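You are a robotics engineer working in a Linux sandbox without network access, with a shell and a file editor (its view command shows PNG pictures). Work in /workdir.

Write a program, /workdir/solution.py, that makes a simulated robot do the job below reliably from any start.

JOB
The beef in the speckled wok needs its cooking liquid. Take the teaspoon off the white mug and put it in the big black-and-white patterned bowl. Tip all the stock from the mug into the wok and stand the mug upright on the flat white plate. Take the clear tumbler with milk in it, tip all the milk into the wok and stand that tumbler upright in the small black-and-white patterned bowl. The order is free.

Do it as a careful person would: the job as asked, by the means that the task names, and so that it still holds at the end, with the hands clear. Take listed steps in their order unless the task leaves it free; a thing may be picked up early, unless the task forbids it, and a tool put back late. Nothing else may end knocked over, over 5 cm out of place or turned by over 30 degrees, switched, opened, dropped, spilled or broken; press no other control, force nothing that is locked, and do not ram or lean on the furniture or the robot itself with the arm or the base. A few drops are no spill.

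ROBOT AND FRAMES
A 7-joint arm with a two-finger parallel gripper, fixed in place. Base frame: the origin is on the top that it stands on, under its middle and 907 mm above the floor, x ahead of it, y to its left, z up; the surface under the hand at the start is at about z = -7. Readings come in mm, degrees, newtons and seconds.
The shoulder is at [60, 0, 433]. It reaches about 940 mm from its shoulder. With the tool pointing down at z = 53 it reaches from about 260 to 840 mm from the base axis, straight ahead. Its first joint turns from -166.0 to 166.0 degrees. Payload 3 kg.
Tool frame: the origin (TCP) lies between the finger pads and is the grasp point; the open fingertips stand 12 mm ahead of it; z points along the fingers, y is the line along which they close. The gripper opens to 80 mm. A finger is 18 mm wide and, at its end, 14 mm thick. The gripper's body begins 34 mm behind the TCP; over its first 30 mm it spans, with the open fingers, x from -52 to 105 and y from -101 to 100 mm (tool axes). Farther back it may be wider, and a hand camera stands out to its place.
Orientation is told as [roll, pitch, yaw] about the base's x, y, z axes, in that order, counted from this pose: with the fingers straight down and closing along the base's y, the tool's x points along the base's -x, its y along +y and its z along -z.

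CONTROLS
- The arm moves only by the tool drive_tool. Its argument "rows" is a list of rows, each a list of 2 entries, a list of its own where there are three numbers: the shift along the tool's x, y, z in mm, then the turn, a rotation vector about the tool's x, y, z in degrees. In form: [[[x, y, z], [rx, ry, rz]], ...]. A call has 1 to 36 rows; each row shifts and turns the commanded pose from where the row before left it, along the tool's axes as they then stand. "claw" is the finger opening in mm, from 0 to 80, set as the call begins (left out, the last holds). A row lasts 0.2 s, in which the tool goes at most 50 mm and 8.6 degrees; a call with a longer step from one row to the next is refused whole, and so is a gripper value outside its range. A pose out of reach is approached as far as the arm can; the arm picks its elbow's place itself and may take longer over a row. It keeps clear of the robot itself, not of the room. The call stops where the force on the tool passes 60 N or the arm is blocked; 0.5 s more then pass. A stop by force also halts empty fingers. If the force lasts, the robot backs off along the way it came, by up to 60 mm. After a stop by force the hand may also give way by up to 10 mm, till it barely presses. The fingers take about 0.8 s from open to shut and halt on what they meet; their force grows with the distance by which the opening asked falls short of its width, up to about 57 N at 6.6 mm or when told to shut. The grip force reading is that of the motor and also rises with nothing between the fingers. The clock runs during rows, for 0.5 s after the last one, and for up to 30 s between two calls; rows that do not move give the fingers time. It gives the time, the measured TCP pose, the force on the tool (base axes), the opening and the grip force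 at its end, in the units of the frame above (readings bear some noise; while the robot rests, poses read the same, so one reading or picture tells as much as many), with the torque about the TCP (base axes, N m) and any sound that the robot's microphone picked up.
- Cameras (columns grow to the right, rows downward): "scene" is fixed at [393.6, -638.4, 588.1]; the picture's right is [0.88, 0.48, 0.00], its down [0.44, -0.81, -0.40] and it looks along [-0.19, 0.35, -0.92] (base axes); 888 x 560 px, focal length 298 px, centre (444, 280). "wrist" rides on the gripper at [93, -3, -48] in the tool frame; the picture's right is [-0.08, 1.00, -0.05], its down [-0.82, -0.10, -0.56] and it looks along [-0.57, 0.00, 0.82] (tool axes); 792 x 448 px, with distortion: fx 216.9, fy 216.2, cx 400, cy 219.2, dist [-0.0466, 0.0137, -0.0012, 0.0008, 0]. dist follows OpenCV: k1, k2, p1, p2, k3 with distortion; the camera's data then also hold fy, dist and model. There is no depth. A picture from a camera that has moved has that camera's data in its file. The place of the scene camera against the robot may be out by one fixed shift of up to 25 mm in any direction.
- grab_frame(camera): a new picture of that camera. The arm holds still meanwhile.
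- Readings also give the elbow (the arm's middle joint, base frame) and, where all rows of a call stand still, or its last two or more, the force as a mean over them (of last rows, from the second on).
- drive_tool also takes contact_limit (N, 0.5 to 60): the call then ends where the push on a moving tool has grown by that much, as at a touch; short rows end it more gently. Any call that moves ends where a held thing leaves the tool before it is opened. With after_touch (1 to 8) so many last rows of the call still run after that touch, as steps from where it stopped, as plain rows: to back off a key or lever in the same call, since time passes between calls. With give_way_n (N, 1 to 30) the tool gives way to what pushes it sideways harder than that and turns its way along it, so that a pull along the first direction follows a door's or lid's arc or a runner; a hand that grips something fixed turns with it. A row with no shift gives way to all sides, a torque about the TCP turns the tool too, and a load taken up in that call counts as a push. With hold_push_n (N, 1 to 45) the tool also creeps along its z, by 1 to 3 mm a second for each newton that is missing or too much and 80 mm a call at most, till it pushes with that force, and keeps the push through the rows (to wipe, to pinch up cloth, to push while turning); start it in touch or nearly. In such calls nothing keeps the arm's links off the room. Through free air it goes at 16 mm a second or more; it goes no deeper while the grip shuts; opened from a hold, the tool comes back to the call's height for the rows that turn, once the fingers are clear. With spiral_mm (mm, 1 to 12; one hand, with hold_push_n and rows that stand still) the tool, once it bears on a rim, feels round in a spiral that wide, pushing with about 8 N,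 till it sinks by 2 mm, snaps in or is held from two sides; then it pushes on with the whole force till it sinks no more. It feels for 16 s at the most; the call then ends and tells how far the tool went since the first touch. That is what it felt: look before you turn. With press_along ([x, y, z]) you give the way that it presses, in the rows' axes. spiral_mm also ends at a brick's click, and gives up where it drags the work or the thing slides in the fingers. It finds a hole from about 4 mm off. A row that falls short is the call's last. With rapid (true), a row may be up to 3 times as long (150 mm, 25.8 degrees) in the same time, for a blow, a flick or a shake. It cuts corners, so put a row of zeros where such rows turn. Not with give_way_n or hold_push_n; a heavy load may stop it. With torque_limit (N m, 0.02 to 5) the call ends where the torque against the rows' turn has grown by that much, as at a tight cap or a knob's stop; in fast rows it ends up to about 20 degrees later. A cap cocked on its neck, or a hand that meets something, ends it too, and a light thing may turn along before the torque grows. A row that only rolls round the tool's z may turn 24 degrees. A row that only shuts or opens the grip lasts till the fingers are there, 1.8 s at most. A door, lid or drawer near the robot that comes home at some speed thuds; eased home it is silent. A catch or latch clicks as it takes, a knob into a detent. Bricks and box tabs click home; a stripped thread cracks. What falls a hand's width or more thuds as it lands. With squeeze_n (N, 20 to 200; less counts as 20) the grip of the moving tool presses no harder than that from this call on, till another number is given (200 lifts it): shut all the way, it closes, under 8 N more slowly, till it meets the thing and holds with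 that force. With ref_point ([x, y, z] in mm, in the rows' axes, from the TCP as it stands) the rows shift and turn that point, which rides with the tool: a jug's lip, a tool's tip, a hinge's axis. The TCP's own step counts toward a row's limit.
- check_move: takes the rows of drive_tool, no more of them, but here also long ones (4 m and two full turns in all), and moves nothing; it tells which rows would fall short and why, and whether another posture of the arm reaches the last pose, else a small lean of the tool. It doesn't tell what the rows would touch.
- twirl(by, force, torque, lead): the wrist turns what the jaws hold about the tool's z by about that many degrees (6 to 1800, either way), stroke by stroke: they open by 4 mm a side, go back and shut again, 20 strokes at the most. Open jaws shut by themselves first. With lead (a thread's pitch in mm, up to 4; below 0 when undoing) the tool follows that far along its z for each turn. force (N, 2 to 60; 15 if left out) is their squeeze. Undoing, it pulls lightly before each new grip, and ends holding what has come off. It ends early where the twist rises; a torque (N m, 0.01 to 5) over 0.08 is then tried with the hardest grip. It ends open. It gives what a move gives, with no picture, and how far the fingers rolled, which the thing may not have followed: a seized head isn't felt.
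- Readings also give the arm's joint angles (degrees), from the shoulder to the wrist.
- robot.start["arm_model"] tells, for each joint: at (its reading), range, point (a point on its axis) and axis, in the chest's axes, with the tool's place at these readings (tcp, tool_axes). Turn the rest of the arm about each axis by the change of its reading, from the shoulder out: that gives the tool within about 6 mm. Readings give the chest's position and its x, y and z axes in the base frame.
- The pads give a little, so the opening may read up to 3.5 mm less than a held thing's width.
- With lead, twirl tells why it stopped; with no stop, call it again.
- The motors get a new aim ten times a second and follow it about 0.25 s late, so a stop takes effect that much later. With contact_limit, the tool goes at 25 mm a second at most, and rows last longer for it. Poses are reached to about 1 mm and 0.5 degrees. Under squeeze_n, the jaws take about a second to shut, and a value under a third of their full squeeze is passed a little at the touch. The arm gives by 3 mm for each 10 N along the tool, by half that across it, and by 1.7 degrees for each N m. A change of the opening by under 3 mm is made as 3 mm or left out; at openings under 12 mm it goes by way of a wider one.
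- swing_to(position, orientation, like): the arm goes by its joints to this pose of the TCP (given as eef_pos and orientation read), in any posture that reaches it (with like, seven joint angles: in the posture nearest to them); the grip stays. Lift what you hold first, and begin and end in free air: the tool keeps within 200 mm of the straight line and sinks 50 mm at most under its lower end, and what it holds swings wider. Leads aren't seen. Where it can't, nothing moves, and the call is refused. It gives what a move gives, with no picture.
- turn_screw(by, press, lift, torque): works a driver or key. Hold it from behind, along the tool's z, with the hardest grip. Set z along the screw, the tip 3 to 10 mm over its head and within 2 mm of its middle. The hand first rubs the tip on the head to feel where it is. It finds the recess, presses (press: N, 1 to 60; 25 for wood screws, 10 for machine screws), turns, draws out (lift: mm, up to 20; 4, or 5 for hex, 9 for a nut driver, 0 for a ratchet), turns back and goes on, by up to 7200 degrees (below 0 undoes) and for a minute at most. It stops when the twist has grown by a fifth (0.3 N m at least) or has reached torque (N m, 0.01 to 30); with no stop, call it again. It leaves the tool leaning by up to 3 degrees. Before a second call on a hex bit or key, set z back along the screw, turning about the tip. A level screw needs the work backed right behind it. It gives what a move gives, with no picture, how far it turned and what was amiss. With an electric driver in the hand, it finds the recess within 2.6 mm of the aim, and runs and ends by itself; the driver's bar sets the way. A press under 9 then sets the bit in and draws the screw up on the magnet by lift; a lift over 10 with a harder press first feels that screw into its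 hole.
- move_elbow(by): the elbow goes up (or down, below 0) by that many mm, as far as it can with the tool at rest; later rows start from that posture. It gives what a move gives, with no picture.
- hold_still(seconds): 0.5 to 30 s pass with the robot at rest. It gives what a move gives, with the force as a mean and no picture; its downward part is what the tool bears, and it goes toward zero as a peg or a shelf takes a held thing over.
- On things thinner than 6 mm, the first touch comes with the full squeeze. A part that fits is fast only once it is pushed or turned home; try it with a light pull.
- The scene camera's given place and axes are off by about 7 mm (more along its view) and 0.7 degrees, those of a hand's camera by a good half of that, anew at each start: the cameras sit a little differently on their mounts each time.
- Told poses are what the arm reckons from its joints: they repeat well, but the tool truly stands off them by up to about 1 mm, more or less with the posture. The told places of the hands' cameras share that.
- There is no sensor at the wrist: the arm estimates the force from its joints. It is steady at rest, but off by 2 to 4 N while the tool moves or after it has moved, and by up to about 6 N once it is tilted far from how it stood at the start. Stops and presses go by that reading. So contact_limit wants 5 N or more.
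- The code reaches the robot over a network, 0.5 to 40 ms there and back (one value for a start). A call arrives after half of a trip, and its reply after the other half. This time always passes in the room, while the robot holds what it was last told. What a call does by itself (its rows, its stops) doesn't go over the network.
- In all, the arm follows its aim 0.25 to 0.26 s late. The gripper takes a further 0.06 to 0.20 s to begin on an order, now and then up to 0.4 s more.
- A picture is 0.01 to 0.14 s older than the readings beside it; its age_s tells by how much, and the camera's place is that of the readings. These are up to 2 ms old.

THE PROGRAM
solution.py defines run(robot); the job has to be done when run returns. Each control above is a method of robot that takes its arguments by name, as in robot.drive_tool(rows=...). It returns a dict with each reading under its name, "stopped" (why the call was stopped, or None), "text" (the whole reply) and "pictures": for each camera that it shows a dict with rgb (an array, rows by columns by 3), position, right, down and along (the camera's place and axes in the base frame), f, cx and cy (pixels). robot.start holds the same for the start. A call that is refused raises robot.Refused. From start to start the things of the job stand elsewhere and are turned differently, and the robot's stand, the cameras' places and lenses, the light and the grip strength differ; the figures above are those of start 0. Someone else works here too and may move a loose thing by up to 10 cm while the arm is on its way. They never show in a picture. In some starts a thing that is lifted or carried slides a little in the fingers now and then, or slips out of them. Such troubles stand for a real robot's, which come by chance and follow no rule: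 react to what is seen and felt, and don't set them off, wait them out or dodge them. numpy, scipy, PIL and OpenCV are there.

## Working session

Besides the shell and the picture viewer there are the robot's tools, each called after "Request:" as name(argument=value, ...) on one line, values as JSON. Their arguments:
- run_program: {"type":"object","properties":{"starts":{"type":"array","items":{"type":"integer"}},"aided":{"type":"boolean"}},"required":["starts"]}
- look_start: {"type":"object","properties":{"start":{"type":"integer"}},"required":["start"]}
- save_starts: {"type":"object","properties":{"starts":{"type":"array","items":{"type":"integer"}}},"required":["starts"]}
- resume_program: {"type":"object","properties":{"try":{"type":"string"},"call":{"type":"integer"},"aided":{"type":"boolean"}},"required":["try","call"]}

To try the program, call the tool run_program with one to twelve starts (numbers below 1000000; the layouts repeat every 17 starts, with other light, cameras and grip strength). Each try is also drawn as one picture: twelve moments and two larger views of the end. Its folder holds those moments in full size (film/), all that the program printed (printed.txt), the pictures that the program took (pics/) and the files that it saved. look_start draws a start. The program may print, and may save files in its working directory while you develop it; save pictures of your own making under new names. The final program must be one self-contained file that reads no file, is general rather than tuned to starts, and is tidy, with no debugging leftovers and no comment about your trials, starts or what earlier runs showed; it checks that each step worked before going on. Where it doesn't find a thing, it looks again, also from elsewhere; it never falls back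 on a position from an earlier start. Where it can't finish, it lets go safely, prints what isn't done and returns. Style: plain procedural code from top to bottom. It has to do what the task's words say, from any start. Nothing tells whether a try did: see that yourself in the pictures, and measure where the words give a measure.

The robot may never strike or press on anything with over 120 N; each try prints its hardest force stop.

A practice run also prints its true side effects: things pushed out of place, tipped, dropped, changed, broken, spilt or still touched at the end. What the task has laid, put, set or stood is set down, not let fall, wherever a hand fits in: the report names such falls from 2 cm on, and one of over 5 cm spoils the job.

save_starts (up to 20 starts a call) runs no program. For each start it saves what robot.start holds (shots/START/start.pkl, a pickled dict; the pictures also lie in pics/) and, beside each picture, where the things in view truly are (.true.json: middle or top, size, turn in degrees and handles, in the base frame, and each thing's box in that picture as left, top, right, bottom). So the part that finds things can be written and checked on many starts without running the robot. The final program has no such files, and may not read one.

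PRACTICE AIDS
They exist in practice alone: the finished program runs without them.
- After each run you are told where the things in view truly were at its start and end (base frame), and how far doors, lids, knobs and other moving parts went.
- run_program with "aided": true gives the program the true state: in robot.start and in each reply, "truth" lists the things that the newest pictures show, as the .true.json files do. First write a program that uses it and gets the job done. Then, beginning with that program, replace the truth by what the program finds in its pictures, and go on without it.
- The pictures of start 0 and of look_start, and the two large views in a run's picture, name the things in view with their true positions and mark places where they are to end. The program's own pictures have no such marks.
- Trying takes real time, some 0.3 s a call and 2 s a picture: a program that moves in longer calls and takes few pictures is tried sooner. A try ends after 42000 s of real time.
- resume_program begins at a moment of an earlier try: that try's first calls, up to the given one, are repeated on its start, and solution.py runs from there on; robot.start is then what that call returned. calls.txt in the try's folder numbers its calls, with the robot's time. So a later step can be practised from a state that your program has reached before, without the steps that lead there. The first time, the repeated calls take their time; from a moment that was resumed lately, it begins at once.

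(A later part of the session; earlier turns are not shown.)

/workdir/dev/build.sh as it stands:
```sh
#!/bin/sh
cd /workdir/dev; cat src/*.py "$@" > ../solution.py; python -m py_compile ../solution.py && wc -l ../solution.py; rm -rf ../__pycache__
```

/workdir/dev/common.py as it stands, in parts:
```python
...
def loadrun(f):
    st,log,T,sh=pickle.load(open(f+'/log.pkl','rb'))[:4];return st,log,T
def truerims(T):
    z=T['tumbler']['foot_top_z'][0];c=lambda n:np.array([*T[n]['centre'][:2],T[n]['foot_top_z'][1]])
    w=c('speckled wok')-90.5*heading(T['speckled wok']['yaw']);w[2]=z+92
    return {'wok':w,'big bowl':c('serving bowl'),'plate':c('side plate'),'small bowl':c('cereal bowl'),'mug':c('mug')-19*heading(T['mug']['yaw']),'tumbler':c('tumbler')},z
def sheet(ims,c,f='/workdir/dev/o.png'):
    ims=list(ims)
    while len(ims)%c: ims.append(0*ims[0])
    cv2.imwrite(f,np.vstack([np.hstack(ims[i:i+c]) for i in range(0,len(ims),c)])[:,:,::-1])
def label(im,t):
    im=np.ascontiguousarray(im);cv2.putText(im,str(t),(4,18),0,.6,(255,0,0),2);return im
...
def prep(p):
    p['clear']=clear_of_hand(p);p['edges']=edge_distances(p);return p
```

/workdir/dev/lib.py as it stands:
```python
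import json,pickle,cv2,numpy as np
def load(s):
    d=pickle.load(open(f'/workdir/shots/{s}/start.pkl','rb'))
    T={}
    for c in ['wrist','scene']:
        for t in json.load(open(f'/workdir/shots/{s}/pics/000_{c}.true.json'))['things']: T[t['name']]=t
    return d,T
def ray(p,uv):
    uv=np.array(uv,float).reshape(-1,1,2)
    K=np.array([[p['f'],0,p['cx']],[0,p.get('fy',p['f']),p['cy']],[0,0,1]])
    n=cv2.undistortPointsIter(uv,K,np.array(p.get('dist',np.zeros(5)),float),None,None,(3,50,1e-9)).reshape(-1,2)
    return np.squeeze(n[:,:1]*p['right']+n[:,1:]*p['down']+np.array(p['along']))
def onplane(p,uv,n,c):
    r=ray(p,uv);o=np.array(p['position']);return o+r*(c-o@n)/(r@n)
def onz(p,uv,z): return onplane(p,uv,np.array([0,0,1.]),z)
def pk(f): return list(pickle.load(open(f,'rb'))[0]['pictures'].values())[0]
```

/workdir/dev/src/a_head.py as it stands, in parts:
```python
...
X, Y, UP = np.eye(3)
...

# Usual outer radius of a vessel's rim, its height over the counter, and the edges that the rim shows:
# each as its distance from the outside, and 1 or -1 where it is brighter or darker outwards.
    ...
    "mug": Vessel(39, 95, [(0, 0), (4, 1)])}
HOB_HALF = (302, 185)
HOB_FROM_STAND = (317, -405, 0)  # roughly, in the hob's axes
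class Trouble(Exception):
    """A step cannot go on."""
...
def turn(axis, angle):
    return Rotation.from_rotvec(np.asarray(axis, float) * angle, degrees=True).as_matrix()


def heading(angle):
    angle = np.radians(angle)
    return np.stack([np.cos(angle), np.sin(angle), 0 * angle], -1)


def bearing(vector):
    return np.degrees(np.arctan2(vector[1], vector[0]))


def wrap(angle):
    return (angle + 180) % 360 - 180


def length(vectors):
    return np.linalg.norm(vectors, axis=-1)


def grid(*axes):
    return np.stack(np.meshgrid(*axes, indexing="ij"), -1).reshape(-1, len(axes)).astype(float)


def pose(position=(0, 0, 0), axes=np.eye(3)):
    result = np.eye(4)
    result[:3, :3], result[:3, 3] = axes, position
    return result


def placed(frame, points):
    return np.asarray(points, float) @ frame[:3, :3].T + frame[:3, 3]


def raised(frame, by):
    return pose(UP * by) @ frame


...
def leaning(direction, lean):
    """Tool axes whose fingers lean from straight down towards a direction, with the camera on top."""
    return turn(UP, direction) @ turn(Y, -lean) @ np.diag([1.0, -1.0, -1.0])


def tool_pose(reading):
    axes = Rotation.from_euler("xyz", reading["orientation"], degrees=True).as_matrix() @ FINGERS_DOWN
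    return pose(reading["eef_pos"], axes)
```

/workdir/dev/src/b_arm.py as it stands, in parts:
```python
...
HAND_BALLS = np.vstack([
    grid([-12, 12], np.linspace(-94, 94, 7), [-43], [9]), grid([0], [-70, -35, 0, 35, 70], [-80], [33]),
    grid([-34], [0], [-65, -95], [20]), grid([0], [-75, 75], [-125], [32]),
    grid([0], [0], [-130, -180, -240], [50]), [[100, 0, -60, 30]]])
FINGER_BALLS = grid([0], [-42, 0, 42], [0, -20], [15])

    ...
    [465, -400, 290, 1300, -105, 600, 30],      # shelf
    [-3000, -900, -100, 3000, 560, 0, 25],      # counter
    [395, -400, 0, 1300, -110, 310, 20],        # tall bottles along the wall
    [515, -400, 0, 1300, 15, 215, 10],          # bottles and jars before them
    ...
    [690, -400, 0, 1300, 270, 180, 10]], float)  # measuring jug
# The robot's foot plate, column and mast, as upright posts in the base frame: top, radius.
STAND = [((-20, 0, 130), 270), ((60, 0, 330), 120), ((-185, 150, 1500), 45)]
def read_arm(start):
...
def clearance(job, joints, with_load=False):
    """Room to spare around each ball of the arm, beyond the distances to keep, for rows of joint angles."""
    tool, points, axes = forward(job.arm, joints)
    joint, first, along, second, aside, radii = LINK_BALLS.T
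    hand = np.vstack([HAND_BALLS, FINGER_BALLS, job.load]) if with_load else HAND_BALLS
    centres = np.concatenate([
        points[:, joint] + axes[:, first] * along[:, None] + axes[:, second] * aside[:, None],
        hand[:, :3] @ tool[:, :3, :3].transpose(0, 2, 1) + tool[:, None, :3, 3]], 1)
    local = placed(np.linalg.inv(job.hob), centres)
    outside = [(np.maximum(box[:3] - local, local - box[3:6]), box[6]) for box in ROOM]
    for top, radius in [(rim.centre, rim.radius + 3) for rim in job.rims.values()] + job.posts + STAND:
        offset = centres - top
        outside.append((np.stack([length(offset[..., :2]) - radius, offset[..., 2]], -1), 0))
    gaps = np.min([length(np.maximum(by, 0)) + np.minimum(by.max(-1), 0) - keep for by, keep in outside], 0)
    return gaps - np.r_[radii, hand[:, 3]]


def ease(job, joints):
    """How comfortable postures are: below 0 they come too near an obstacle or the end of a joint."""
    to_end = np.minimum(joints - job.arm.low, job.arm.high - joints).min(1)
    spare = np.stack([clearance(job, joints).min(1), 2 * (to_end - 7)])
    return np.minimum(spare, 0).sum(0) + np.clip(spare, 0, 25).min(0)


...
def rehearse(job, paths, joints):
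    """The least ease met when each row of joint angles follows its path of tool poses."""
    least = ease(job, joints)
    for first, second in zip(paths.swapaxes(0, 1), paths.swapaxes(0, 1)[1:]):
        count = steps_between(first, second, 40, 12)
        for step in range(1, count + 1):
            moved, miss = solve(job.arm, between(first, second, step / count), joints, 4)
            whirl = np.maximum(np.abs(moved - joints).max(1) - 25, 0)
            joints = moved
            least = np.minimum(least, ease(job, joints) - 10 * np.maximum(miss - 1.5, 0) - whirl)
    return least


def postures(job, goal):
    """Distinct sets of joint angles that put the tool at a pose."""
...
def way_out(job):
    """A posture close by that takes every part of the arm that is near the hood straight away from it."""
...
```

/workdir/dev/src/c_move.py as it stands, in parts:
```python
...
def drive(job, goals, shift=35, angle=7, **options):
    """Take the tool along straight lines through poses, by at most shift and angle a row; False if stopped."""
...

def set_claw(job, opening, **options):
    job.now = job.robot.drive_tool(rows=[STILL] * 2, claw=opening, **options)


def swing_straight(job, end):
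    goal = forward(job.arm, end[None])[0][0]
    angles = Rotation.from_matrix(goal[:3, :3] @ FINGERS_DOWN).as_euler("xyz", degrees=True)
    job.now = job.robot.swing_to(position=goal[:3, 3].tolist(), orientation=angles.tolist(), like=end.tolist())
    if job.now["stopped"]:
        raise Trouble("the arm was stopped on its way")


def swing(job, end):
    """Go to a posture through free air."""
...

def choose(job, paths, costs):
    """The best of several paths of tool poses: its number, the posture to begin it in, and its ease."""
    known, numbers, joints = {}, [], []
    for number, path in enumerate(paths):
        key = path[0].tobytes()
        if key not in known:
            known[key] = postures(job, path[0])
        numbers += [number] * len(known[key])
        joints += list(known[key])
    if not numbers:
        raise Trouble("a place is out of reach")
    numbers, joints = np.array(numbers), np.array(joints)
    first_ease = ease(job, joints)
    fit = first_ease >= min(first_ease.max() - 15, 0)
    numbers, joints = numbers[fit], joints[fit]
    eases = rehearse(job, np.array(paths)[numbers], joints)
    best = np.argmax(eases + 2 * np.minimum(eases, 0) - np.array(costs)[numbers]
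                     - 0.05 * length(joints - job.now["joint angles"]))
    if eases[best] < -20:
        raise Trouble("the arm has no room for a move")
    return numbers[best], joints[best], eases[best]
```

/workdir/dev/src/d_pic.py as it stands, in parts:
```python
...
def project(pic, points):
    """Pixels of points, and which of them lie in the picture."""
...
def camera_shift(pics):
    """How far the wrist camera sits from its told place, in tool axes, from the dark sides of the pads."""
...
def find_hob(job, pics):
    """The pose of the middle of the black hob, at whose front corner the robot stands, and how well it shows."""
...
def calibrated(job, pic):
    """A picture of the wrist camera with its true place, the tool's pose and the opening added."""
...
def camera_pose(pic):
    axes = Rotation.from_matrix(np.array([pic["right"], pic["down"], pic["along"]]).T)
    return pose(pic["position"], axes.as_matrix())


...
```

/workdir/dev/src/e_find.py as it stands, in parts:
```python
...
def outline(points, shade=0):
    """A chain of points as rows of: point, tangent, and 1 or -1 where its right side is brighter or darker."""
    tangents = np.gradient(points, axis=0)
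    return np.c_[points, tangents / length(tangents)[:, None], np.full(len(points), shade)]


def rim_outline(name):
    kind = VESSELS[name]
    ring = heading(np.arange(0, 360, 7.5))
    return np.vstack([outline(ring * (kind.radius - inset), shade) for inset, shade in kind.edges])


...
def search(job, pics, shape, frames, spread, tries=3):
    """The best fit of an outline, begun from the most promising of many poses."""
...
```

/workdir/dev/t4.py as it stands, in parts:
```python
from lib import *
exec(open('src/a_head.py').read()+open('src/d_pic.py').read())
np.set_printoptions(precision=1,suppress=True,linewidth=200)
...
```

```bash
cd /workdir/dev && python - <<'E'
f='src/b_arm.py';s=open(f).read()
i=s.index('    [395, -400');j=s.index("# The robot's foot")
s=s[:i]+'''    [-305, -190, 0, 120, 270, 112, 5],          # hob, with the handle of the wok
    [410, -400, 0, 1300, -50, 280, 5],          # tall bottles along the wall
    [525, -400, 0, 1300, 25, 185, 0],           # bottles and jars before them
    [675, -400, 0, 1300, 280, 150, 5],          # measuring jug
    [-3000, -900, 0, -500, 900, 330, 20]], float)  # whatever stands behind the robot
'''+s[j:]
s=s.replace("for rim in job.rims.values()] + job.posts + STAND:","for name, rim in job.rims.items()\n                        if name not in job.worked_on] + job.posts:")
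open(f,'w').write(s)
f='src/c_move.py';s=open(f).read()
i=s.index('def choose')
s=s[:i]+'''def merit(eases):
    return eases + 2 * np.minimum(eases, 0)


def choose(job, paths, costs):
    """The best of several paths of tool poses: its number, the posture to begin it in, and its ease."""
    known, numbers, joints = {}, [], []
    for number, path in enumerate(paths):
        key = path[0].tobytes()
        if key not in known:
            known[key] = postures(job, path[0])
        numbers += [number] * len(known[key])
        joints += list(known[key])
    if not numbers:
        return 0, None, -np.inf
    numbers, joints = np.array(numbers), np.array(joints)
    first_ease = ease(job, joints)
    fit = first_ease >= min(first_ease.max() - 15, 0)
    numbers, joints = numbers[fit], joints[fit]
    eases = rehearse(job, np.array(paths)[numbers], joints)
    best = np.argmax(merit(eases) - np.array(costs)[numbers] - 0.05 * length(joints - job.now["joint angles"]))
    return numbers[best], joints[best], eases[best]


def begin_best(job, paths, costs=(0,), may_swing=True):
    """Go to the beginning of the best of several paths, in a straight line if that is comfortable; give its number."""
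    here = tool_pose(job.now)
    eases = rehearse(job, np.array([[here, *path] for path in paths]),
                     np.tile(job.now["joint angles"], (len(paths), 1)))
    number = np.argmax(merit(eases) - costs)
    least, posture = eases[number], None
    if may_swing and merit(least) - costs[number] < 3:
        other = choose(job, paths, costs)
        if merit(other[2]) - costs[other[0]] > merit(least) - costs[number] + 6:
            number, posture, least = other
    TRACE("best", number, "of", len(paths), "ease", int(least), "cost", int(costs[number]), posture)
    if least < -22:
        raise Trouble("the arm has no room for a move")
    if posture is None:
        move(job, paths[number][:1])
    else:
        swing(job, posture)
    return number


'''
s=s.replace('''def set_claw''','''def move(job, goals, shift=35, angle=7, **options):
    if not drive(job, goals, shift, angle, **options):
        raise Trouble("the arm was stopped on its way")


def set_claw''')
s=s.replace("    fit = first_ease","    keep = first_ease").replace("numbers[fit], joints[fit]","numbers[keep], joints[keep]")
open(f,'w').write(s)
f='src/b_arm.py';s=open(f).read()
s=s.replace("    least = ease(job, joints)\n","    least = np.full(len(joints), np.inf)\n")
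open(f,'w').write(s)
f='src/a_head.py';s=open(f).read()
s=s.replace('HOB_HALF = ','''# The teaspoon from the tip of its bowl to the end of its stem: place, half width, height of its edge.
SPOON = np.array([
    [-70, 1, 11], [-68, 5.5, 11], [-62, 10.5, 10.5], [-55, 13.5, 10], [-47, 14.5, 10], [-39, 13.5, 10], [-32, 11, 10],
    [-25, 5, 10.5], [-20, 2.7, 11.5], [-10, 2.3, 12.5], [10, 2.6, 7], [30, 2.9, 2], [45, 3.4, -0.5], [66, 4, -1],
    [70, 1, -1]])
HOB_HALF = ''',1)
open(f,'w').write(s)
E
cat >> src/e_find.py <<'E'
def spoon_outline():
    places = np.r_[-70, -69, -67, np.arange(-64, 67, 4.5), 68.5, 70]
    side = np.c_[places, np.interp(places, *SPOON[:, :2].T), np.interp(places, *SPOON[:, ::2].T)]
    return np.vstack([outline(side), outline(side * [1, -1, 1])])


def spread_around(centre, reach, step, turns=(0,)):
    """Level poses on a grid within reach of a point."""
    offsets = grid(*[np.arange(-(reach // step), reach // step + 1) * step] * 2, [0])
    frames = np.array([pose(centre, turn(UP, angle)) for angle in turns])
    shifts = np.zeros((len(offsets), 1, 4, 4))
    shifts[:, 0, :3, 3] = offsets
    return (frames + shifts[length(offsets) <= reach]).reshape(-1, 4, 4)


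E
cat >> common.py <<'E'
def TRACE(*a): print(*a)
_mk=mkjob
def mkjob(d):
    j=_mk(d);j.worked_on=set();j.posts=list(STAND);return j
E
cat > t12.py <<'E'
from common import *
np.set_printoptions(precision=1)
for s in range(12):
    st,log,T=loadrun(f'../runs/012_start{s}');R,z=truerims(T);job=mkjob(st);[prep(p) for p in log]
    F=pose([*T['teaspoon']['centre'][:2],R['mug'][2]],turn(UP,T['teaspoon']['yaw']+180));o=[]
    for idx in ((1,4),(2,),(3,)):
        t=time.time();fr=spread_around(R['mug']+[1,2,0],30,5,range(0,360,6))
        f,sc,m=search(job,[log[i] for i in idx],spoon_outline(),fr,[4,3,0,0,0,4,2],5);dt=time.time()-t
        e=np.linalg.inv(F)@f
        m2=search(job,[log[i] for i in idx],spoon_outline(),fr[fr[:,:3,0]@F[:3,0]<.9],[4,3,0,0,0,4,2],5)[2]
        o.append('%.1f %.1f %.1f° %.2f %.2f/%.2f'%(*e[:2,3],bearing(e[:3,0]),sc,m,m2))
    print(s,' | '.join(o),'%.1f'%dt)
E
python t12.py
```

```text
0 -1.4 -0.6 -1.3° 0.99 0.54/0.43 | -1.5 -0.4 0.7° 0.98 0.59/0.41 | -0.4 -1.0 0.4° 1.00 0.64/0.38 0.1
1 0.1 2.1 -1.4° 0.99 0.58/0.42 | -0.6 0.9 0.0° 0.99 0.63/0.39 | -0.9 -0.1 -0.3° 0.99 0.63/0.38 0.1
2 0.2 -0.5 -0.8° 0.98 0.57/0.40 | 0.4 0.2 0.1° 1.00 0.58/0.36 | 1.1 0.0 0.6° 1.00 0.63/0.32 0.1
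3 -2.4 2.6 0.6° 0.97 0.55/0.43 | -0.1 1.1 0.6° 0.99 0.58/0.34 | 0.0 0.1 0.9° 1.00 0.63/0.40 0.1
4 -0.6 -3.2 -3.5° 1.00 0.60/0.44 | -1.0 0.3 0.1° 0.99 0.57/0.32 | 0.6 -0.2 -0.0° 1.00 0.64/0.37 0.1
5 -0.7 0.3 -1.5° 0.99 0.56/0.37 | 0.1 0.3 0.5° 0.99 0.61/0.36 | -0.8 -0.6 0.5° 1.00 0.61/0.41 0.1
6 3.3 -0.7 0.3° 0.99 0.56/0.37 | 1.5 0.3 0.4° 0.99 0.61/0.32 | -0.6 0.4 0.8° 0.99 0.59/0.38 0.1
7 0.7 -3.8 1.7° 0.98 0.48/0.39 | -1.7 -0.1 0.1° 1.00 0.56/0.37 | -1.5 0.1 1.1° 0.98 0.62/0.35 0.1
8 1.1 -2.9 -1.3° 0.99 0.50/0.35 | 0.7 0.8 0.2° 1.00 0.59/0.39 | 0.6 0.3 -0.1° 1.00 0.62/0.38 0.1
9 0.2 -0.8 -0.7° 0.98 0.53/0.36 | -0.8 -0.0 0.5° 0.99 0.59/0.36 | 0.1 -1.3 0.1° 0.99 0.62/0.39 0.1
10 1.6 1.2 -1.4° 0.98 0.52/0.42 | -0.5 -0.1 -0.1° 0.99 0.59/0.41 | 0.4 -0.7 -0.3° 1.00 0.62/0.38 0.1
11 -2.2 1.8 -0.8° 0.97 0.61/0.44 | -0.8 1.6 0.7° 0.99 0.59/0.37 | -0.1 0.0 0.5° 1.01 0.60/0.36 0.1
```

```bash
cd /workdir/dev && python - <<'E'
f='src/b_arm.py';s=open(f).read()
s=s.replace(''', [[100, 0, -60, 30]]])
FINGER_BALLS = grid([0], [-42, 0, 42], [0, -20], [15])''',''', [[100, 0, -60, 30]],
    grid([0], [-20, 20], [0], [14]), grid([0], [-35, 35], [-24], [14])])''')
s=s.replace("np.vstack([HAND_BALLS, FINGER_BALLS, job.load])","np.vstack([HAND_BALLS, job.load])").replace("560, 0, 25],      # counter","560, 0, 0],       # counter")
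open(f,'w').write(s)
f='src/a_head.py';s=open(f).read()
i=s.index('# Usual outer');j=s.index('# The teaspoon from')
s=s[:i]+'''# Usual outer radius of a vessel's rim, its height over the counter, the least match that counts as seeing it, and the
# edges that it shows: each as its distance from the outside, and 1 or -1 where it gets brighter or darker outwards.
Vessel = namedtuple("Vessel", "radius height least edges")
VESSELS = {
    "wok": Vessel(144, 92, 0.38, [(0, 0), (3, 0)]),
    "big bowl": Vessel(105, 85, 0.55, [(0, 0)]),
    "plate": Vessel(100, 20, 0.55, [(0, 0)]),
    "small bowl": Vessel(63, 57, 0.52, [(0, 0)]),
    "tumbler": Vessel(39.5, 91, 0.45, [(0, 1), (3, -1)]),
    "mug": Vessel(39.5, 95, 0.4, [(0, 0), (4.5, 1)])}
# Where each cup is to stand, how far under that vessel's rim it will rest, and how its wall flares.
Cup = namedtuple("Cup", "stand sunk flare")
CUPS = {"tumbler": Cup("small bowl", 45, 4), "mug": Cup("plate", 11, 2)}
'''+s[j:]
open(f,'w').write(s)
E
cat >> src/e_find.py <<'E'
def find_rim(job, name, pics, centre, reach, rise=0):
    """Look for a vessel within reach of a point and clear of the others; if it shows, note where it is."""
    kind = VESSELS[name]
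    frames = spread_around(centre, reach, 8)
    for other in job.rims.keys() - job.worked_on - {name}:
        apart = length((frames[:, :3, 3] - job.rims[other].centre)[:, :2])
        frames = frames[apart >= min(0.7 * (job.rims[other].radius + kind.radius), apart.max())]
    frame, scale, score = search(job, pics, rim_outline(name), frames, [5, 5, rise, 0, 0, 0, 3], 1 + reach // 100)
    TRACE("rim", name, reach, frame[:3, 3], "%.3f %.2f" % (scale, score))
    if score >= kind.least:
        job.rims[name] = SimpleNamespace(centre=frame[:3, 3], radius=scale * kind.radius)
    return score >= kind.least


def drift_of(job, name, pic):
    """Find a vessel again in a picture and tell how far it is from where it was."""
    before = job.rims[name].centre
    if not (find_rim(job, name, [pic], before, 0) or find_rim(job, name, [pic], before, 140)):
        raise Trouble(f"the {name} is not to be seen")
    return length(job.rims[name].centre - before)


E
cat > src/f_job.py <<'E'
# ---------------------------------------------------------------- looking round

# Places to look down from, in the hob's axes: x, y, z, direction and lean of the fingers.
LOOKOUTS = [(250, 400, 240, -55, 28), (430, 340, 240, -45, 35), (330, 160, 220, -55, 32),
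            (200, 220, 260, -70, 25), (460, 240, 250, -40, 38), (360, 450, 270, -50, 30)]


def lookouts(job, first):
    return [job.hob @ pose(place[:3], leaning(*place[3:])) for place in LOOKOUTS[first:first + 3]]


def get_clear(job):
    """Calibrate the wrist camera, find out how the room lies, and draw the arm away from the hood."""
    pics = job.now["pictures"]
    job.camera = np.linalg.inv(tool_pose(job.now)) @ camera_pose(pics["wrist"])
    job.camera_shift, _ = camera_shift([calibrated(job, pics["wrist"])])
    job.hob_pics = [calibrated(job, pics["wrist"]), pics["scene"]]
    job.hob, _ = find_hob(job, job.hob_pics)
    swing_straight(job, way_out(job))


def survey(job):
    """Find all the vessels and the height of the counter from several places."""
    job.rims, job.worked_on = {}, set()
    job.posts = STAND + [(placed(job.hob, [400, 200, 130]), 420)]
    for first in (0, 3, 0):
        places = lookouts(job, first)
        begin_best(job, [places])
        pics = [look(job)]
        for place in places[1:]:
            move(job, [place], 45)
            pics.append(look(job))
        job.hob, _ = find_hob(job, job.hob_pics + pics)
        for name, kind in VESSELS.items():
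            if name not in job.rims:
                find_rim(job, name, pics, placed(job.hob, [370, 220, kind.height]), 480, rise=6)
        if len(job.rims) == len(VESSELS):
            break
    else:
        raise Trouble("I cannot find the " + " or the ".join(VESSELS.keys() - job.rims.keys()))
    job.counter = job.hob[2, 3] = np.median([rim.centre[2] - VESSELS[name].height for name, rim in job.rims.items()])
    for name, rim in job.rims.items():
        rim.centre[2] = (rim.centre[2] + job.counter + VESSELS[name].height * rim.radius / VESSELS[name].radius) / 2
    job.posts = STAND


def outward(job, point):
    return bearing(point - job.arm.points[0])


def palm_height(lean):
    """How far the lower edge of the palm lies over the TCP."""
    return heading(lean) @ [34, -21, 0]


def viewpoint(grip):
    """Where the camera has a clear view of what is to be gripped."""
    return raised(grip @ pose([-15, 0, -55]), 25)


def holding(job):
    return job.now["opening"] > 1.2 and job.now["gripper_force"] > 8


# ---------------------------------------------------------------- the teaspoon

def find_spoon(job, pic):
    frames = spread_around(job.rims["mug"].centre, 30, 5, range(0, 360, 6))
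    spoon, scale, score = search(job, [pic], spoon_outline(), frames, [4, 3, 0, 0, 0, 4, 2], 5)
    TRACE("spoon", spoon[:3, 3], int(bearing(spoon[:3, 0])), "%.3f %.2f" % (scale, score))
    if score < 0.45:
        raise Trouble("the teaspoon is not to be seen")
    return spoon


def take_spoon(job):
    """Grip the spoon across its bowl and lift it; give its pose in the tool's axes."""
    job.worked_on = {"mug"}
    centre = job.rims["mug"].centre
    begin_best(job, [[viewpoint(pose(centre, leaning(outward(job, centre) + by, 35)))] for by in (-20, 0, 20)], [4, 2, 0])
    for _ in range(4):
        pic = look(job)
        drift_of(job, "mug", pic)
        spoon = find_spoon(job, pic)
        holds = [pose([-48, 0, 10.5], leaning(0, lean)) for lean in (45, 37, 28)]
        hold = holds[begin_best(job, [[raised(spoon @ hold, 45), spoon @ hold, raised(spoon @ hold, 60)] for hold in holds], [0, 4, 14])]
        pic = look(job)
        if drift_of(job, "mug", pic) > 10:
            continue
        spoon = find_spoon(job, pic)
        if not drive(job, [spoon @ hold], claw=50, contact_limit=8):
            raise Trouble("the fingers met something")
        look(job)
        set_claw(job, 0)
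        move(job, [raised(spoon @ hold, 60)], 12)
        if not holding(job):
            raise Trouble("the teaspoon slipped")
        return np.linalg.inv(hold)


def spoon_in_hand(job, pic, held):
    """The spoon's pose in the tool's axes as it shows now, since it may turn or slide between the pads."""
    pivot = np.linalg.inv(held)[:3, 3]
    shape = spoon_outline() - np.r_[pivot, 0, 0, 0, 0]
    frame, _, score = fit(job, [pic], shape, pic["tool"] @ held @ pose(pivot), [3, 1, 2, 0, 8, 4, 0])
    now = np.linalg.inv(pic["tool"]) @ frame @ pose(-pivot)
    TRACE("in hand", "%.2f" % score, (np.linalg.inv(pic["tool"] @ held @ pose(pivot)) @ frame)[:3, 3], Rotation.from_matrix((np.linalg.inv(held) @ now)[:3, :3]).as_rotvec(degrees=True))
    return now if score > 0.4 else held


def laying_pose(job, held, direction):
    """Where the tool holds the spoon aslant in the big bowl, its free end on the bottom."""
    bowl = job.rims["big bowl"]
    ends = placed(held, [[-70, 0, 6], [-47, 0, 0], [70, 0, -2]])
    for lean in range(45, 9, -1):
        tool = pose(bowl.centre - heading(direction) * 0.63 * bowl.radius + UP * (5 - palm_height(lean)),
                    leaning(direction, lean))
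        if placed(tool, ends)[:, 2].min() < job.counter + 16:
            break
    return tool


def move_spoon(job):
    held = take_spoon(job)
    held = spoon_in_hand(job, look(job), held)
    job.worked_on = {"big bowl"}
    job.load = np.c_[placed(held, SPOON[::3] * [1, 0, 1]), np.full(len(SPOON[::3]), 12)]
    for _ in range(4):
        directions = outward(job, job.rims["big bowl"].centre) + np.array([0, -20, 20, -40, 40])
        lays = [laying_pose(job, held, direction) for direction in directions]
        paths = [[pose(lay[:3, 3] + UP * 105, leaning(direction, 35)), raised(lay, 35), lay]
                 for lay, direction in zip(lays, directions)]
        number = begin_best(job, paths, [0, 1, 1, 2, 2])
        pic = look(job)
        if drift_of(job, "big bowl", pic) < 15:
            break
    held = spoon_in_hand(job, pic, held)
    lay = laying_pose(job, held, directions[number])
    move(job, [raised(lay, 35), raised(lay, 15)], 20, 5)
    drive(job, [lay], 3, contact_limit=6)
    look(job)
    set_claw(job, job.now["opening"] + 8)
    job.load = np.zeros((0, 4))
    move(job, [raised(lay, 35), paths[number][0]], 20)
    look(job)


# ---------------------------------------------------------------- the cups

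# Stages of pouring: the cup's tilt, the height of its lip over the wok's rim, the share done of its turn to the mouth.
POURING = [(0, 123, 0.6), (55, 93, 0.8), (75, 68, 0.9), (95, 50, 1), (115, 58, 1)]


def pouring_poses(job, name, direction, mouth):
    """Poses of a cup, which was lifted facing a direction, that tip it over the wok towards mouth."""
    spot = job.rims["wok"].centre - heading(mouth) * 25 + job.hob[:3, 1] * 15
    return np.array([pose(spot + UP * height, turn(UP, direction + (mouth - direction) * share) @ turn(Y, tilt))
                     @ pose(-X * job.rims[name].radius) for tilt, height, share in POURING])


def at_carrying_height(job, cup):
    return raised(cup, job.rims["wok"].centre[2] + POURING[0][1] - cup[2, 3])


def mouths(job):
    return bearing(job.hob[:3, 0]) + np.array([-170, -140, 70])


def take_cup(job, name):
    """Pinch a cup's rim in a way that also lets it be poured, and lift it; give its pose in the tool's axes."""
    job.worked_on = {name}
    for _ in range(5):
        rim = job.rims[name]
        options, paths, costs = [], [], []
        for side, by, lean in product((1, -1), (-40, -20, 0, 20), (25, 35)):
            direction = outward(job, rim.centre) + by
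            if name == "mug" and abs(wrap(direction + 90 * side - job.handle)) < 50:
                continue
            cup = pose(rim.centre, turn(UP, direction))
            pinch = pose([0, side * (rim.radius - 2.5), 5 - palm_height(lean)],
                         turn(X, -side * CUPS[name].flare) @ leaning(0, lean))
            for mouth in mouths(job):
                options.append((direction, pinch))
                paths.append([viewpoint(cup @ pinch), cup @ pinch, at_carrying_height(job, cup) @ pinch,
                              *pouring_poses(job, name, direction, mouth) @ pinch])
                costs.append(0.8 * (lean - 25))
        direction, pinch = options[begin_best(job, paths, costs)]
        if drift_of(job, name, look(job)) > 15:
            continue
        grip = pose(job.rims[name].centre, turn(UP, direction)) @ pinch
        move(job, [raised(grip, 24 - pinch[2, 3])], 15, claw=32)
        if not drive(job, [grip], contact_limit=8) or drift_of(job, name, look(job)) > 5:
            move(job, [raised(grip, 45), viewpoint(grip)], 15)
            continue
        set_claw(job, 0)
        move(job, [raised(grip, 25)], 8)
        if not holding(job):
            raise Trouble(f"the {name} slipped")
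        return np.linalg.inv(pinch)
    raise Trouble(f"I cannot get hold of the {name}")


def cup_in_hand(job, name, pic, held):
    """The cup's pose in the tool's axes as it shows now; what it hides is then left out of the picture."""
    radius, height = job.rims[name].radius, VESSELS[name].height
    pivot = np.linalg.inv(held)[:3, 3]
    shape = rim_outline(name)
    shape[:, :3] = shape[:, :3] * radius / VESSELS[name].radius - pivot
    frame, _, score = fit(job, [pic], shape, pic["tool"] @ held @ pose(pivot), [4, 1, 3, 3, 6, 0, 0])
    TRACE("in hand", "%.2f" % score, (np.linalg.inv(pic["tool"] @ held @ pose(pivot)) @ frame)[:3, 3], Rotation.from_matrix((np.linalg.inv(pic["tool"] @ held) @ frame)[:3, :3]).as_rotvec(degrees=True))
    ring = heading(np.arange(0, 360, 20)) * (radius + 3)
    corners = project(pic, placed(pic["tool"] @ held, np.vstack([ring, ring - UP * height])))[0]
    cv2.fillConvexPoly(pic["clear"], cv2.convexHull(corners.astype(np.int32)), 0)
    return held


def pour(job, name, held):
    job.worked_on = {name, "wok"}
    held = cup_in_hand(job, name, look(job), held)
    cup = tool_pose(job.now) @ held
    direction = bearing(cup[:3, 0])
    move(job, [at_carrying_height(job, cup) @ np.linalg.inv(held)], 20)
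    plans = [pouring_poses(job, name, direction, mouth) @ np.linalg.inv(held) for mouth in mouths(job)]
    mouth = mouths(job)[begin_best(job, plans, [0, 0, 0], may_swing=False)]
    pic = look(job)
    held = cup_in_hand(job, name, pic, held)
    drift_of(job, "wok", pic)
    stages = pouring_poses(job, name, direction, mouth) @ np.linalg.inv(held)
    move(job, stages[:2], 25, 6)
    move(job, stages[2:], 12, 3.2)
    job.now = job.robot.hold_still(seconds=2)
    held = cup_in_hand(job, name, look(job), held)
    move(job, stages[1::-1], 35, 8)
    return held


def stand_cup(job, name, held):
    stand = CUPS[name].stand
    job.worked_on = {name, stand}
    tall = job.rims[name].centre[2] - job.counter
    job.load = np.c_[placed(held, grid([-15, 15], [-15, 15], [-20, 22 - tall])), np.full(8, 24)]
    pinch = np.linalg.inv(held)

    def resting(direction):
        return pose(job.rims[stand].centre + UP * (tall - CUPS[name].sunk), turn(UP, direction))

    for _ in range(4):
        directions = outward(job, job.rims[stand].centre) + np.arange(-90, 31, 15)
        aside = pose([-45, -0.5 * pinch[1, 3], 0])
        paths = [[at_carrying_height(job, cup) @ aside @ pinch, raised(cup, CUPS[name].sunk + 35) @ pinch,
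                  raised(cup, -5) @ pinch] for cup in map(resting, directions)]
        direction = directions[begin_best(job, paths, np.zeros(len(paths)))]
        pic = look(job)
        held = cup_in_hand(job, name, pic, held)
        if drift_of(job, stand, pic) < 15:
            break
    rest = resting(direction) @ np.linalg.inv(held)
    move(job, [raised(rest, CUPS[name].sunk + 35), raised(rest, 12)], 20)
    if drive(job, [raised(rest, -10)], 2, contact_limit=6):
        raise Trouble("nothing bears the cup")
    job.rims[name].centre = (tool_pose(job.now) @ held)[:3, 3]
    set_claw(job, 26)
    job.load = np.zeros((0, 4))
    move(job, [raised(rest, 45), viewpoint(rest)], 15)
    drift_of(job, name, look(job))


def move_cup(job, name):
    held = take_cup(job, name)
    held = pour(job, name, held)
    stand_cup(job, name, held)


def run(robot):
    job = SimpleNamespace(robot=robot, arm=read_arm(robot.start), now=robot.start, counter=-6, rims={}, posts=STAND,
                          worked_on=set(), load=np.zeros((0, 4)), camera_shift=np.zeros(3),
                          random=np.random.default_rng(0))
    get_clear(job)
    survey(job)
    job.handle = outward(job, job.rims["mug"].centre) + 210
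    move_spoon(job)
    move_cup(job, "tumbler")
    move_cup(job, "mug")
E
cat > wrap.py <<'E'


import pickle,traceback
np.set_printoptions(precision=1,suppress=True,linewidth=200)
_L=[];_P=[];_T={}
def TRACE(*a): _L.append('    '+' '.join(str(x) for x in a))
class _Robot:
    def __init__(s,r): s.r=r;s.start=r.start;s.Refused=r.Refused;s.last={};s.note(r.start)
    def note(s,o):
        for t in o.get('truth',[]):
            _T[t['name']]=t
            if t['name'] in('teaspoon','mug','tumbler','side plate','serving bowl','cereal bowl','speckled wok'):
                v=np.array([*t['centre'],t['yaw'],t['tilt']])
                if t['name'] not in s.last or np.abs(v-s.last[t['name']]).max()>1.5: s.last[t['name']]=v;_L.append('  TRUE %s %s'%(t['name'],v.astype(int)))
    def __getattr__(s,n):
        def f(**k):
            try: o=getattr(s.r,n)(**k)
            except s.r.Refused as e: _L.append('REFUSED %s %s'%(n,e));raise
            if n=='grab_frame': _L.append('pic %d'%len(_P))
            else: _L.append('%.1f %s %s %s q%s F%s op %s/%s %s %s'%(o['time'],n[:5],' '.join('%s=%s'%(a,len(b) if a=='rows' else b) for a,b in k.items() if a not in('position','orientation','like')),np.array(o['eef_pos']),np.round(o['joint angles']).astype(int),np.array(o['wrist_force']),o['opening'],o['gripper_force'],o['stopped'] or '',' '.join('%s:%s'%(a,b) for a,b in o.items() if a not in s.start and a not in('stopped','text','truth') and 'mean' not in a)))
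            s.note(o);return o
        return f
_look=look
def look(job):
    p=_look(job);_P.append({**{k:v for k,v in p.items() if k not in('edges','clear')},'truth':dict(_T)});return p
_run=run
def run(robot):
    try: _run(_Robot(robot))
    except Exception: print(traceback.format_exc()[-400:])
    open('trace.txt','w').write('\n'.join(_L)+'\n');pickle.dump((robot.start,_P,_T,0),open('log.pkl','wb'))
E
./build.sh wrap.py
```

```text
963 ../solution.py
```

Request:
run_program(starts=[12,13,14,15], aided=true)

```text
start 12: the program ran to its end; ended at 18 s after 11 calls; force stops 0; side effects: none; picture: runs/013_start12/film.png
truly, at the start (base frame, mm): teaspoon middle [688.0, -446.0, 94.0], turned 157.0 degrees; serving bowl middle [928.0, -83.0, 35.0], turned 68.0 degrees; mug middle [671.0, -439.0, 40.0], turned 157.0 degrees; speckled wok middle [386.0, -458.0, 51.0], turned 143.0 degrees; side plate middle [832.0, -328.0, 3.0], turned -170.0 degrees; tumbler middle [642.0, -274.0, 39.0], turned 168.0 degrees; cereal bowl middle [715.0, -101.0, 22.0], turned 64.0 degrees; left zone key middle [376.0, -305.0, -2.0], slid to -0.0 (shut 0.0, open 2.0); minus key middle [282.0, -295.0, -2.0], slid to -0.0 (shut 0.0, open 2.0)
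truly, at the end (base frame, mm): teaspoon middle [688.0, -446.0, 94.0], turned 157.0 degrees; serving bowl middle [928.0, -83.0, 35.0], turned 68.0 degrees; mug middle [671.0, -439.0, 40.0], turned 157.0 degrees; speckled wok middle [386.0, -458.0, 51.0], turned 143.0 degrees; side plate middle [832.0, -328.0, 3.0], turned -170.0 degrees; tumbler middle [642.0, -274.0, 39.0], turned 168.0 degrees; cereal bowl middle [715.0, -101.0, 22.0], turned 64.0 degrees; beef chunk middle [542.0, -464.0, 28.0], turned 93.0 degrees; lid middle [815.0, -506.0, 171.0], turned 134.0 degrees; beef chunk middle [558.0, -506.0, 26.0], turned 86.0 degrees; beef chunk middle [551.0, -493.0, 18.0], turned -99.0 degrees; sunflower oil bottle middle [715.0, -593.0, 129.0], turned -137.0 degrees; beef chunk middle [521.0, -447.0, 20.0], turned -129.0 degrees; sweet soy bottle middle [815.0, -506.0, 84.0], turned 134.0 degrees; beef chunk middle [527.0, -480.0, 17.0], turned 176.0 degrees; shallot slice middle [510.0, -468.0, 26.0], turned -145.0 degrees
truly, parts that move: left zone key slides from 0 (shut) to 2 (open) mm: -0 at the start, -0 to -0 on the way, -0 at the end; minus key slides from 0 (shut) to 2 (open) mm: -0 at the start, -0 to -0 on the way, -0 at the end; plus key slides from 0 (shut) to 2 (open) mm: -0 at the start, -0 to -0 on the way, -0 at the end; right zone key slides from 0 (shut) to 2 (open) mm: -0 at the start, -0 to -0 on the way, -0 at the end; top hob unit pan drawer slides from 0 (shut) to 475 (open) mm: 0 at the start, 0 to 0 on the way, 0 at the end

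  File "solution.py", line 931, in run
    move_spoon(job)
    ~~~~~~~~~~^^^^^
  File "solution.py", line 774, in move_spoon
    held = take_spoon(job)
  File "solution.py", line 733, in take_spoon
    drift_of(job, "mug", pic)
    ~~~~~~~~^^^^^^^^^^^^^^^^^
  File "solution.py", line 647, in drift_of
    raise Trouble(f"the {name} is not to be seen")
<run_path>.Trouble: the mug is not to be seen

start 13: the program ran to its end; ended at 28 s after 21 calls; force stops 0; side effects: teaspoon is still touched; picture: runs/013_start13/film.png
truly, at the start (base frame, mm): teaspoon middle [262.0, -794.0, 101.0], turned 153.0 degrees; serving bowl middle [686.0, -640.0, 42.0], turned 133.0 degrees; mug middle [246.0, -785.0, 47.0], turned 153.0 degrees; speckled wok middle [33.0, -575.0, 58.0], turned 78.0 degrees; side plate middle [449.0, -758.0, 10.0], turned 140.0 degrees; tumbler middle [345.0, -631.0, 46.0], turned 144.0 degrees; cereal bowl middle [458.0, -434.0, 29.0], turned 119.0 degrees
truly, at the end (base frame, mm): teaspoon middle [654.0, -304.0, 95.0], turned -78.0 degrees; serving bowl middle [686.0, -640.0, 42.0], turned 133.0 degrees; mug middle [246.0, -785.0, 47.0], turned 153.0 degrees; speckled wok middle [33.0, -575.0, 58.0], turned 78.0 degrees; side plate middle [449.0, -758.0, 10.0], turned 140.0 degrees; tumbler middle [345.0, -631.0, 46.0], turned 144.0 degrees; cereal bowl middle [458.0, -434.0, 29.0], turned 119.0 degrees
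truly, parts that move: top hob unit pan drawer slides from 0 (shut) to 475 (open) mm: 0 at the start, 0 to 0 on the way, 0 at the end; left zone key slides from 0 (shut) to 2 (open) mm: -0 at the start, -0 to -0 on the way, -0 at the end; minus key slides from 0 (shut) to 2 (open) mm: -0 at the start, -0 to -0 on the way, -0 at the end
line 931, in run
    move_spoon(job)
    ~~~~~~~~~~^^^^^
  File "solution.py", line 783, in move_spoon
    number = begin_best(job, paths, [0, 1, 1, 2, 2])
  File "solution.py", line 403, in begin_best
    swing(job, posture)
    ~~~~~^^^^^^^^^^^^^^
  File "solution.py", line 359, in swing
    raise Trouble("there is no clear way for the arm")
<run_path>.Trouble: there is no clear way for the arm

start 14: the program ran to its end; ended at 19 s after 11 calls; force stops 0; side effects: none; picture: runs/013_start14/film.png
truly, at the start (base frame, mm): teaspoon middle [646.0, -455.0, 94.0], turned -168.0 degrees; serving bowl middle [944.0, -101.0, 36.0], turned 155.0 degrees; mug middle [628.0, -459.0, 41.0], turned -168.0 degrees; speckled wok middle [366.0, -447.0, 51.0], turned 122.0 degrees; side plate middle [815.0, -318.0, 3.0], turned 166.0 degrees; tumbler middle [615.0, -310.0, 39.0], turned 179.0 degrees; cereal bowl middle [550.0, -50.0, 22.0], turned -82.0 degrees; cooker hood low fan button middle [104.0, -145.0, 754.0], slid to -0.0 (shut 0.0, open 2.0); cooker hood light button middle [154.0, -151.0, 754.0], slid to -0.0 (shut 0.0, open 2.0); right zone key middle [109.0, -275.0, -2.0], slid to -0.0 (shut 0.0, open 2.0); hob power key middle [15.0, -264.0, -2.0], slid to -0.0 (shut 0.0, open 2.0); plus key middle [203.0, -286.0, -2.0], slid to -0.0 (shut 0.0, open 2.0); minus key middle [253.0, -292.0, -2.0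], slid to -0.0 (shut 0.0, open 2.0)
truly, at the end (base frame, mm): teaspoon middle [646.0, -455.0, 94.0], turned -168.0 degrees; serving bowl middle [944.0, -101.0, 36.0], turned 155.0 degrees; mug middle [628.0, -459.0, 41.0], turned -168.0 degrees; speckled wok middle [366.0, -447.0, 51.0], turned 122.0 degrees; side plate middle [815.0, -318.0, 3.0], turned 166.0 degrees; tumbler middle [615.0, -310.0, 39.0], turned 179.0 degrees; cereal bowl middle [550.0, -50.0, 22.0], turned -82.0 degrees; beef chunk middle [501.0, -468.0, 26.0], turned 102.0 degrees; lid middle [788.0, -496.0, 172.0], turned -174.0 degrees; beef chunk middle [510.0, -507.0, 28.0], turned 72.0 degrees; beef chunk middle [491.0, -466.0, 19.0], turned 131.0 degrees; beef chunk middle [497.0, -484.0, 20.0], turned -150.0 degrees; sunflower oil bottle middle [691.0, -597.0, 130.0], turned 148.0 degrees; sweet soy bottle middle [788.0, -496.0, 85.0], turned -174.0 degrees; shallot slice middle [479.0, -500.0, 26.0], turned -166.0 degrees; shallot slice middle [471.0, -486.0, 26.0], turned -127.0 degrees
truly, parts that move: cooker hood low fan button slides from 0 (shut) to 2 (open) mm: -0 at the start, -0 to -0 on the way, -0 at the end; cooker hood light button slides from 0 (shut) to 2 (open) mm: -0 at the start, -0 to -0 on the way, -0 at the end; right zone key slides from 0 (shut) to 2 (open) mm: -0 at the start, -0 to -0 on the way, -0 at the end; hob power key slides from 0 (shut) to 2 (open) mm: -0 at the start, -0 to -0 on the way, -0 at the end; plus key slides from 0 (shut) to 2 (open) mm: -0 at the start, -0 to -0 on the way, -0 at the end; minus key slides from 0 (shut) to 2 (open) mm: -0 at the start, -0 to -0 on the way, -0 at the end; left zone key slides from 0 (shut) to 2 (open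) mm: -0 at the start, -0 to -0 on the way, -0 at the end; top hob unit pan drawer slides from 0 (shut) to 475 (open) mm: 0 at the start, 0 to 0 on the way, 0 at the end

  File "solution.py", line 931, in run
    move_spoon(job)
    ~~~~~~~~~~^^^^^
  File "solution.py", line 774, in move_spoon
    held = take_spoon(job)
  File "solution.py", line 733, in take_spoon
    drift_of(job, "mug", pic)
    ~~~~~~~~^^^^^^^^^^^^^^^^^
  File "solution.py", line 647, in drift_of
    raise Trouble(f"the {name} is not to be seen")
<run_path>.Trouble: the mug is not to be seen

start 15: the program ran to its end; ended at 19 s after 11 calls; force stops 0; side effects: none; picture: runs/013_start15/film.png
truly, at the start (base frame, mm): teaspoon middle [685.0, -423.0, 98.0], turned 174.0 degrees; serving bowl middle [913.0, -70.0, 40.0], turned 156.0 degrees; mug middle [667.0, -421.0, 45.0], turned 174.0 degrees; speckled wok middle [409.0, -404.0, 55.0], turned 118.0 degrees; side plate middle [841.0, -301.0, 7.0], turned 179.0 degrees; tumbler middle [644.0, -265.0, 43.0], turned 160.0 degrees; cereal bowl middle [673.0, 2.0, 26.0], turned -139.0 degrees
truly, at the end (base frame, mm): teaspoon middle [685.0, -423.0, 98.0], turned 174.0 degrees; serving bowl middle [913.0, -70.0, 40.0], turned 156.0 degrees; mug middle [667.0, -421.0, 45.0], turned 174.0 degrees; speckled wok middle [409.0, -404.0, 55.0], turned 118.0 degrees; side plate middle [841.0, -301.0, 7.0], turned 179.0 degrees; tumbler middle [644.0, -265.0, 43.0], turned 160.0 degrees; cereal bowl middle [673.0, 2.0, 26.0], turned -139.0 degrees; lid middle [812.0, -468.0, 176.0], turned -119.0 degrees; beef chunk middle [541.0, -434.0, 30.0], turned 98.0 degrees; beef chunk middle [548.0, -474.0, 32.0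], turned 68.0 degrees; sweet soy bottle middle [812.0, -468.0, 89.0], turned -119.0 degrees; beef chunk middle [532.0, -431.0, 23.0], turned 127.0 degrees; beef chunk middle [536.0, -450.0, 24.0], turned -154.0 degrees; shallot slice middle [517.0, -465.0, 31.0], turned -170.0 degrees; garlic slice middle [535.0, -475.0, 18.0], turned 114.0 degrees; shallot slice middle [510.0, -450.0, 30.0], turned -131.0 degrees
truly, parts that move: left zone key slides from 0 (shut) to 2 (open) mm: -0 at the start, -0 to -0 on the way, -0 at the end; top hob unit pan drawer slides from 0 (shut) to 475 (open) mm: 0 at the start, 0 to 0 on the way, 0 at the end; minus key slides from 0 (shut) to 2 (open) mm: -0 at the start, -0 to -0 on the way, -0 at the end

  File "solution.py", line 931, in run
    move_spoon(job)
    ~~~~~~~~~~^^^^^
  File "solution.py", line 774, in move_spoon
    held = take_spoon(job)
  File "solution.py", line 733, in take_spoon
    drift_of(job, "mug", pic)
    ~~~~~~~~^^^^^^^^^^^^^^^^^
  File "solution.py", line 647, in drift_of
    raise Trouble(f"the {name} is not to be seen")
<run_path>.Trouble: the mug is not to be seen
```

```bash
cd /workdir/dev; cut -c1-170 ../runs/013_start13/trace.txt | tail -42; for s in 12 14 15; do tail -7 ../runs/013_start$s/trace.txt| cut -c1-170; done
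cat > pics.py <<'E'
from common import *
ims=[]
for a in sys.argv[1:]:
    f,idx=a.split(':');r,s=f.split('/');log=loadrun(f'/workdir/runs/{int(r):03d}_start{s}')[1]
    for i in idx.split(','): ims.append(label(cv2.resize(log[int(i)]['rgb'],(528,299),interpolation=cv2.INTER_AREA),f'{s}-{int(i)%len(log)}'))
sheet(ims,3)
E
python pics.py 13/12:3 13/14:3 13/15:3 13/13:3,4,5,6,7,-1
```

```text
  TRUE speckled wok [  33 -575   58   78    0]
  TRUE side plate [ 449 -758   10  140    0]
  TRUE tumbler [ 345 -631   46  144    0]
  TRUE cereal bowl [ 458 -434   29  119    0]
2.3 swing  [535.6 -53.  329.8] q[-22  -1  16 135   0  52 -41] F[0.2 1.6 0.9] op 80.1/0.1  
    best 0 of 1 ease 25 cost 0 [   6.7   26.8  -55.7  140.3   -8.5    7.5 -115.5]
5.2 swing  [ 383.9 -435.9  233.7] q[   5   26  -55  140  -12    8 -113] F[1.6 2.1 3.4] op 80.1/0.2  
pic 0
6.8 drive rows=5 [ 472.9 -603.6  234.4] q[ -25   44  -33  104   -8   10 -128] F[-0.5  0.9  1.8] op 80.1/0.1  joints allow a turn about the tool's z of:[300.0, -110.0]
pic 1
8.5 drive rows=5 [ 273.9 -664.4  213.8] q[ -46   40  -27  112  -10    4 -134] F[0.4 1.4 0.7] op 80.1/0.0  joints allow a turn about the tool's z of:[310.0, -110.0]
pic 2
    rim wok 480 [  16.3 -664.4   95.1] 0.982 0.56
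    rim big bowl 480 [ 688.  -638.    84.2] 1.003 0.74
    rim plate 480 [ 450.6 -757.5   19.7] 0.996 0.81
    rim small bowl 480 [ 457.5 -434.6   57.6] 0.984 0.76
    rim tumbler 480 [ 346.4 -631.5   90.7] 1.023 0.70
    rim mug 480 [ 264.4 -794.7   94. ] 1.013 0.55
    best 0 of 3 ease 14 cost 4 None
11.9 drive rows=3 [ 268.8 -751.   156.9] q[ -58   57  -20   90   -8    5 -141] F[0.  0.6 1.1] op 80.1/0.0  joints allow a turn about the tool's z of:[310.0, -100.0]
pic 3
    rim mug 0 [ 264.9 -794.3   95. ] 1.004 0.47
    spoon [ 262.6 -794.1   95. ] -27 1.000 0.58
    best 0 of 3 ease 15 cost 0 [-82.7  59.    0.4  75.1  68.2  38.5  71.1]
18.0 swing  [ 220.1 -772.7  150.8] q[-82  59  -1  75  70  39  71] F[-0.2  0.2  2.7] op 80.1/0.1  
pic 4
    rim mug 0 [ 263.9 -793.8   95. ] 1.003 0.48
    spoon [ 261.5 -793.6   95. ] -27 0.990 0.60
20.6 drive rows=2 claw=50 contact_limit=8 [ 218.1 -771.   104.6] q[-82  65   0  71  71  38  68] F[ 0.5 -0.4  2.5] op 50.1/0.1  joints allow a turn about the tool's z of:[
pic 5
22.0 drive rows=2 claw=0 [ 218.1 -770.9  104.7] q[-82  65   0  71  71  38  68] F[ 0.2 -2.1  1.5] op 27.2/48.0  joints allow a turn about the tool's z of:[50.0, -330.0]
23.7 drive rows=6 [ 220.2 -772.   165.3] q[-81  57  -2  76  69  40  72] F[ 0.5 -1.5  1.1] op 27.2/48.2  joints allow a turn about the tool's z of:[40.0, -340.0]
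  TRUE teaspoon [ 264 -795  161  152    3]
pic 6
    in hand 0.50 [ 0.5 -0.4 -1. ] [0.  7.  0.6]
    best 1 of 5 ease 25 cost 1 [ -46.7   61.6    3.    70.   -43.5   20.  -123. ]
27.4 swing  [ 659.2 -335.5  133.3] q[-32  46   2 100  31  26   0] F[-1.7 -2.2  1.1] op 27.2/47.6  
  TRUE teaspoon [ 654 -304   95  -78   51]
REFUSED swing_to it found no way there; nothing moved
REFUSED swing_to it found no way there; nothing moved
REFUSED swing_to it found no way there; nothing moved
REFUSED swing_to it found no way there; nothing moved
    rim tumbler 480 [ 642.5 -273.5   82.9] 1.022 0.80
    rim mug 480 [ 688.5 -444.8   88.7] 1.007 0.52
    best 0 of 3 ease 10 cost 4 None
18.2 drive rows=4 [ 662.6 -409.4  150.8] q[ -10   53  -24  103   10   -3 -155] F[ 1.1 -1.5  1.3] op 80.0/0.1  joints allow a turn about the tool's z of:[320.0, -120.0]
pic 3
    rim mug 0 [ 689.5 -445.3   88.4] 1.015 0.38
    rim mug 140 [ 689.6 -445.2   88.4] 1.016 0.38
    rim tumbler 480 [ 615.7 -309.    82.2] 1.026 0.66
    rim mug 480 [ 647.9 -454.6   85.6] 1.023 0.55
    best 0 of 3 ease 10 cost 4 None
19.4 drive rows=4 [ 623.9 -418.3  148.6] q[ -10   51  -24  109   19   -6 -162] F[-1.7  0.1 -0.4] op 80.0/0.1  joints allow a turn about the tool's z of:[320.0, -120.0]
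pic 3
    rim mug 0 [ 648.4 -453.3   87.4] 1.015 0.38
    rim mug 140 [ 648.3 -453.2   87.4] 1.015 0.38
    rim tumbler 480 [ 644.6 -266.3   87.3] 1.015 0.68
    rim mug 480 [ 686.6 -423.6   92.1] 1.021 0.59
    best 0 of 3 ease 10 cost 4 None
18.5 drive rows=4 [ 661.2 -387.7  155.3] q[  -7   51  -25  106   14   -4 -158] F[0.5 2.7 1.4] op 80.0/0.1  joints allow a turn about the tool's z of:[320.0, -120.0]
pic 3
    rim mug 0 [ 686.7 -423.5   93.1] 1.007 0.39
    rim mug 140 [ 686.8 -423.6   93.1] 1.007 0.39Traceback (most recent call last):
  File "/workdir/dev/pics.py", line 5, in <module>
    for i in idx.split(','): ims.append(label(cv2.resize(log[int(i)]['rgb'],(528,299),interpolation=cv2.INTER_AREA),f'{s}-{int(i)%len(log)}'))
                                                         ~~~^^^^^^^^
IndexError: list index out of range
```

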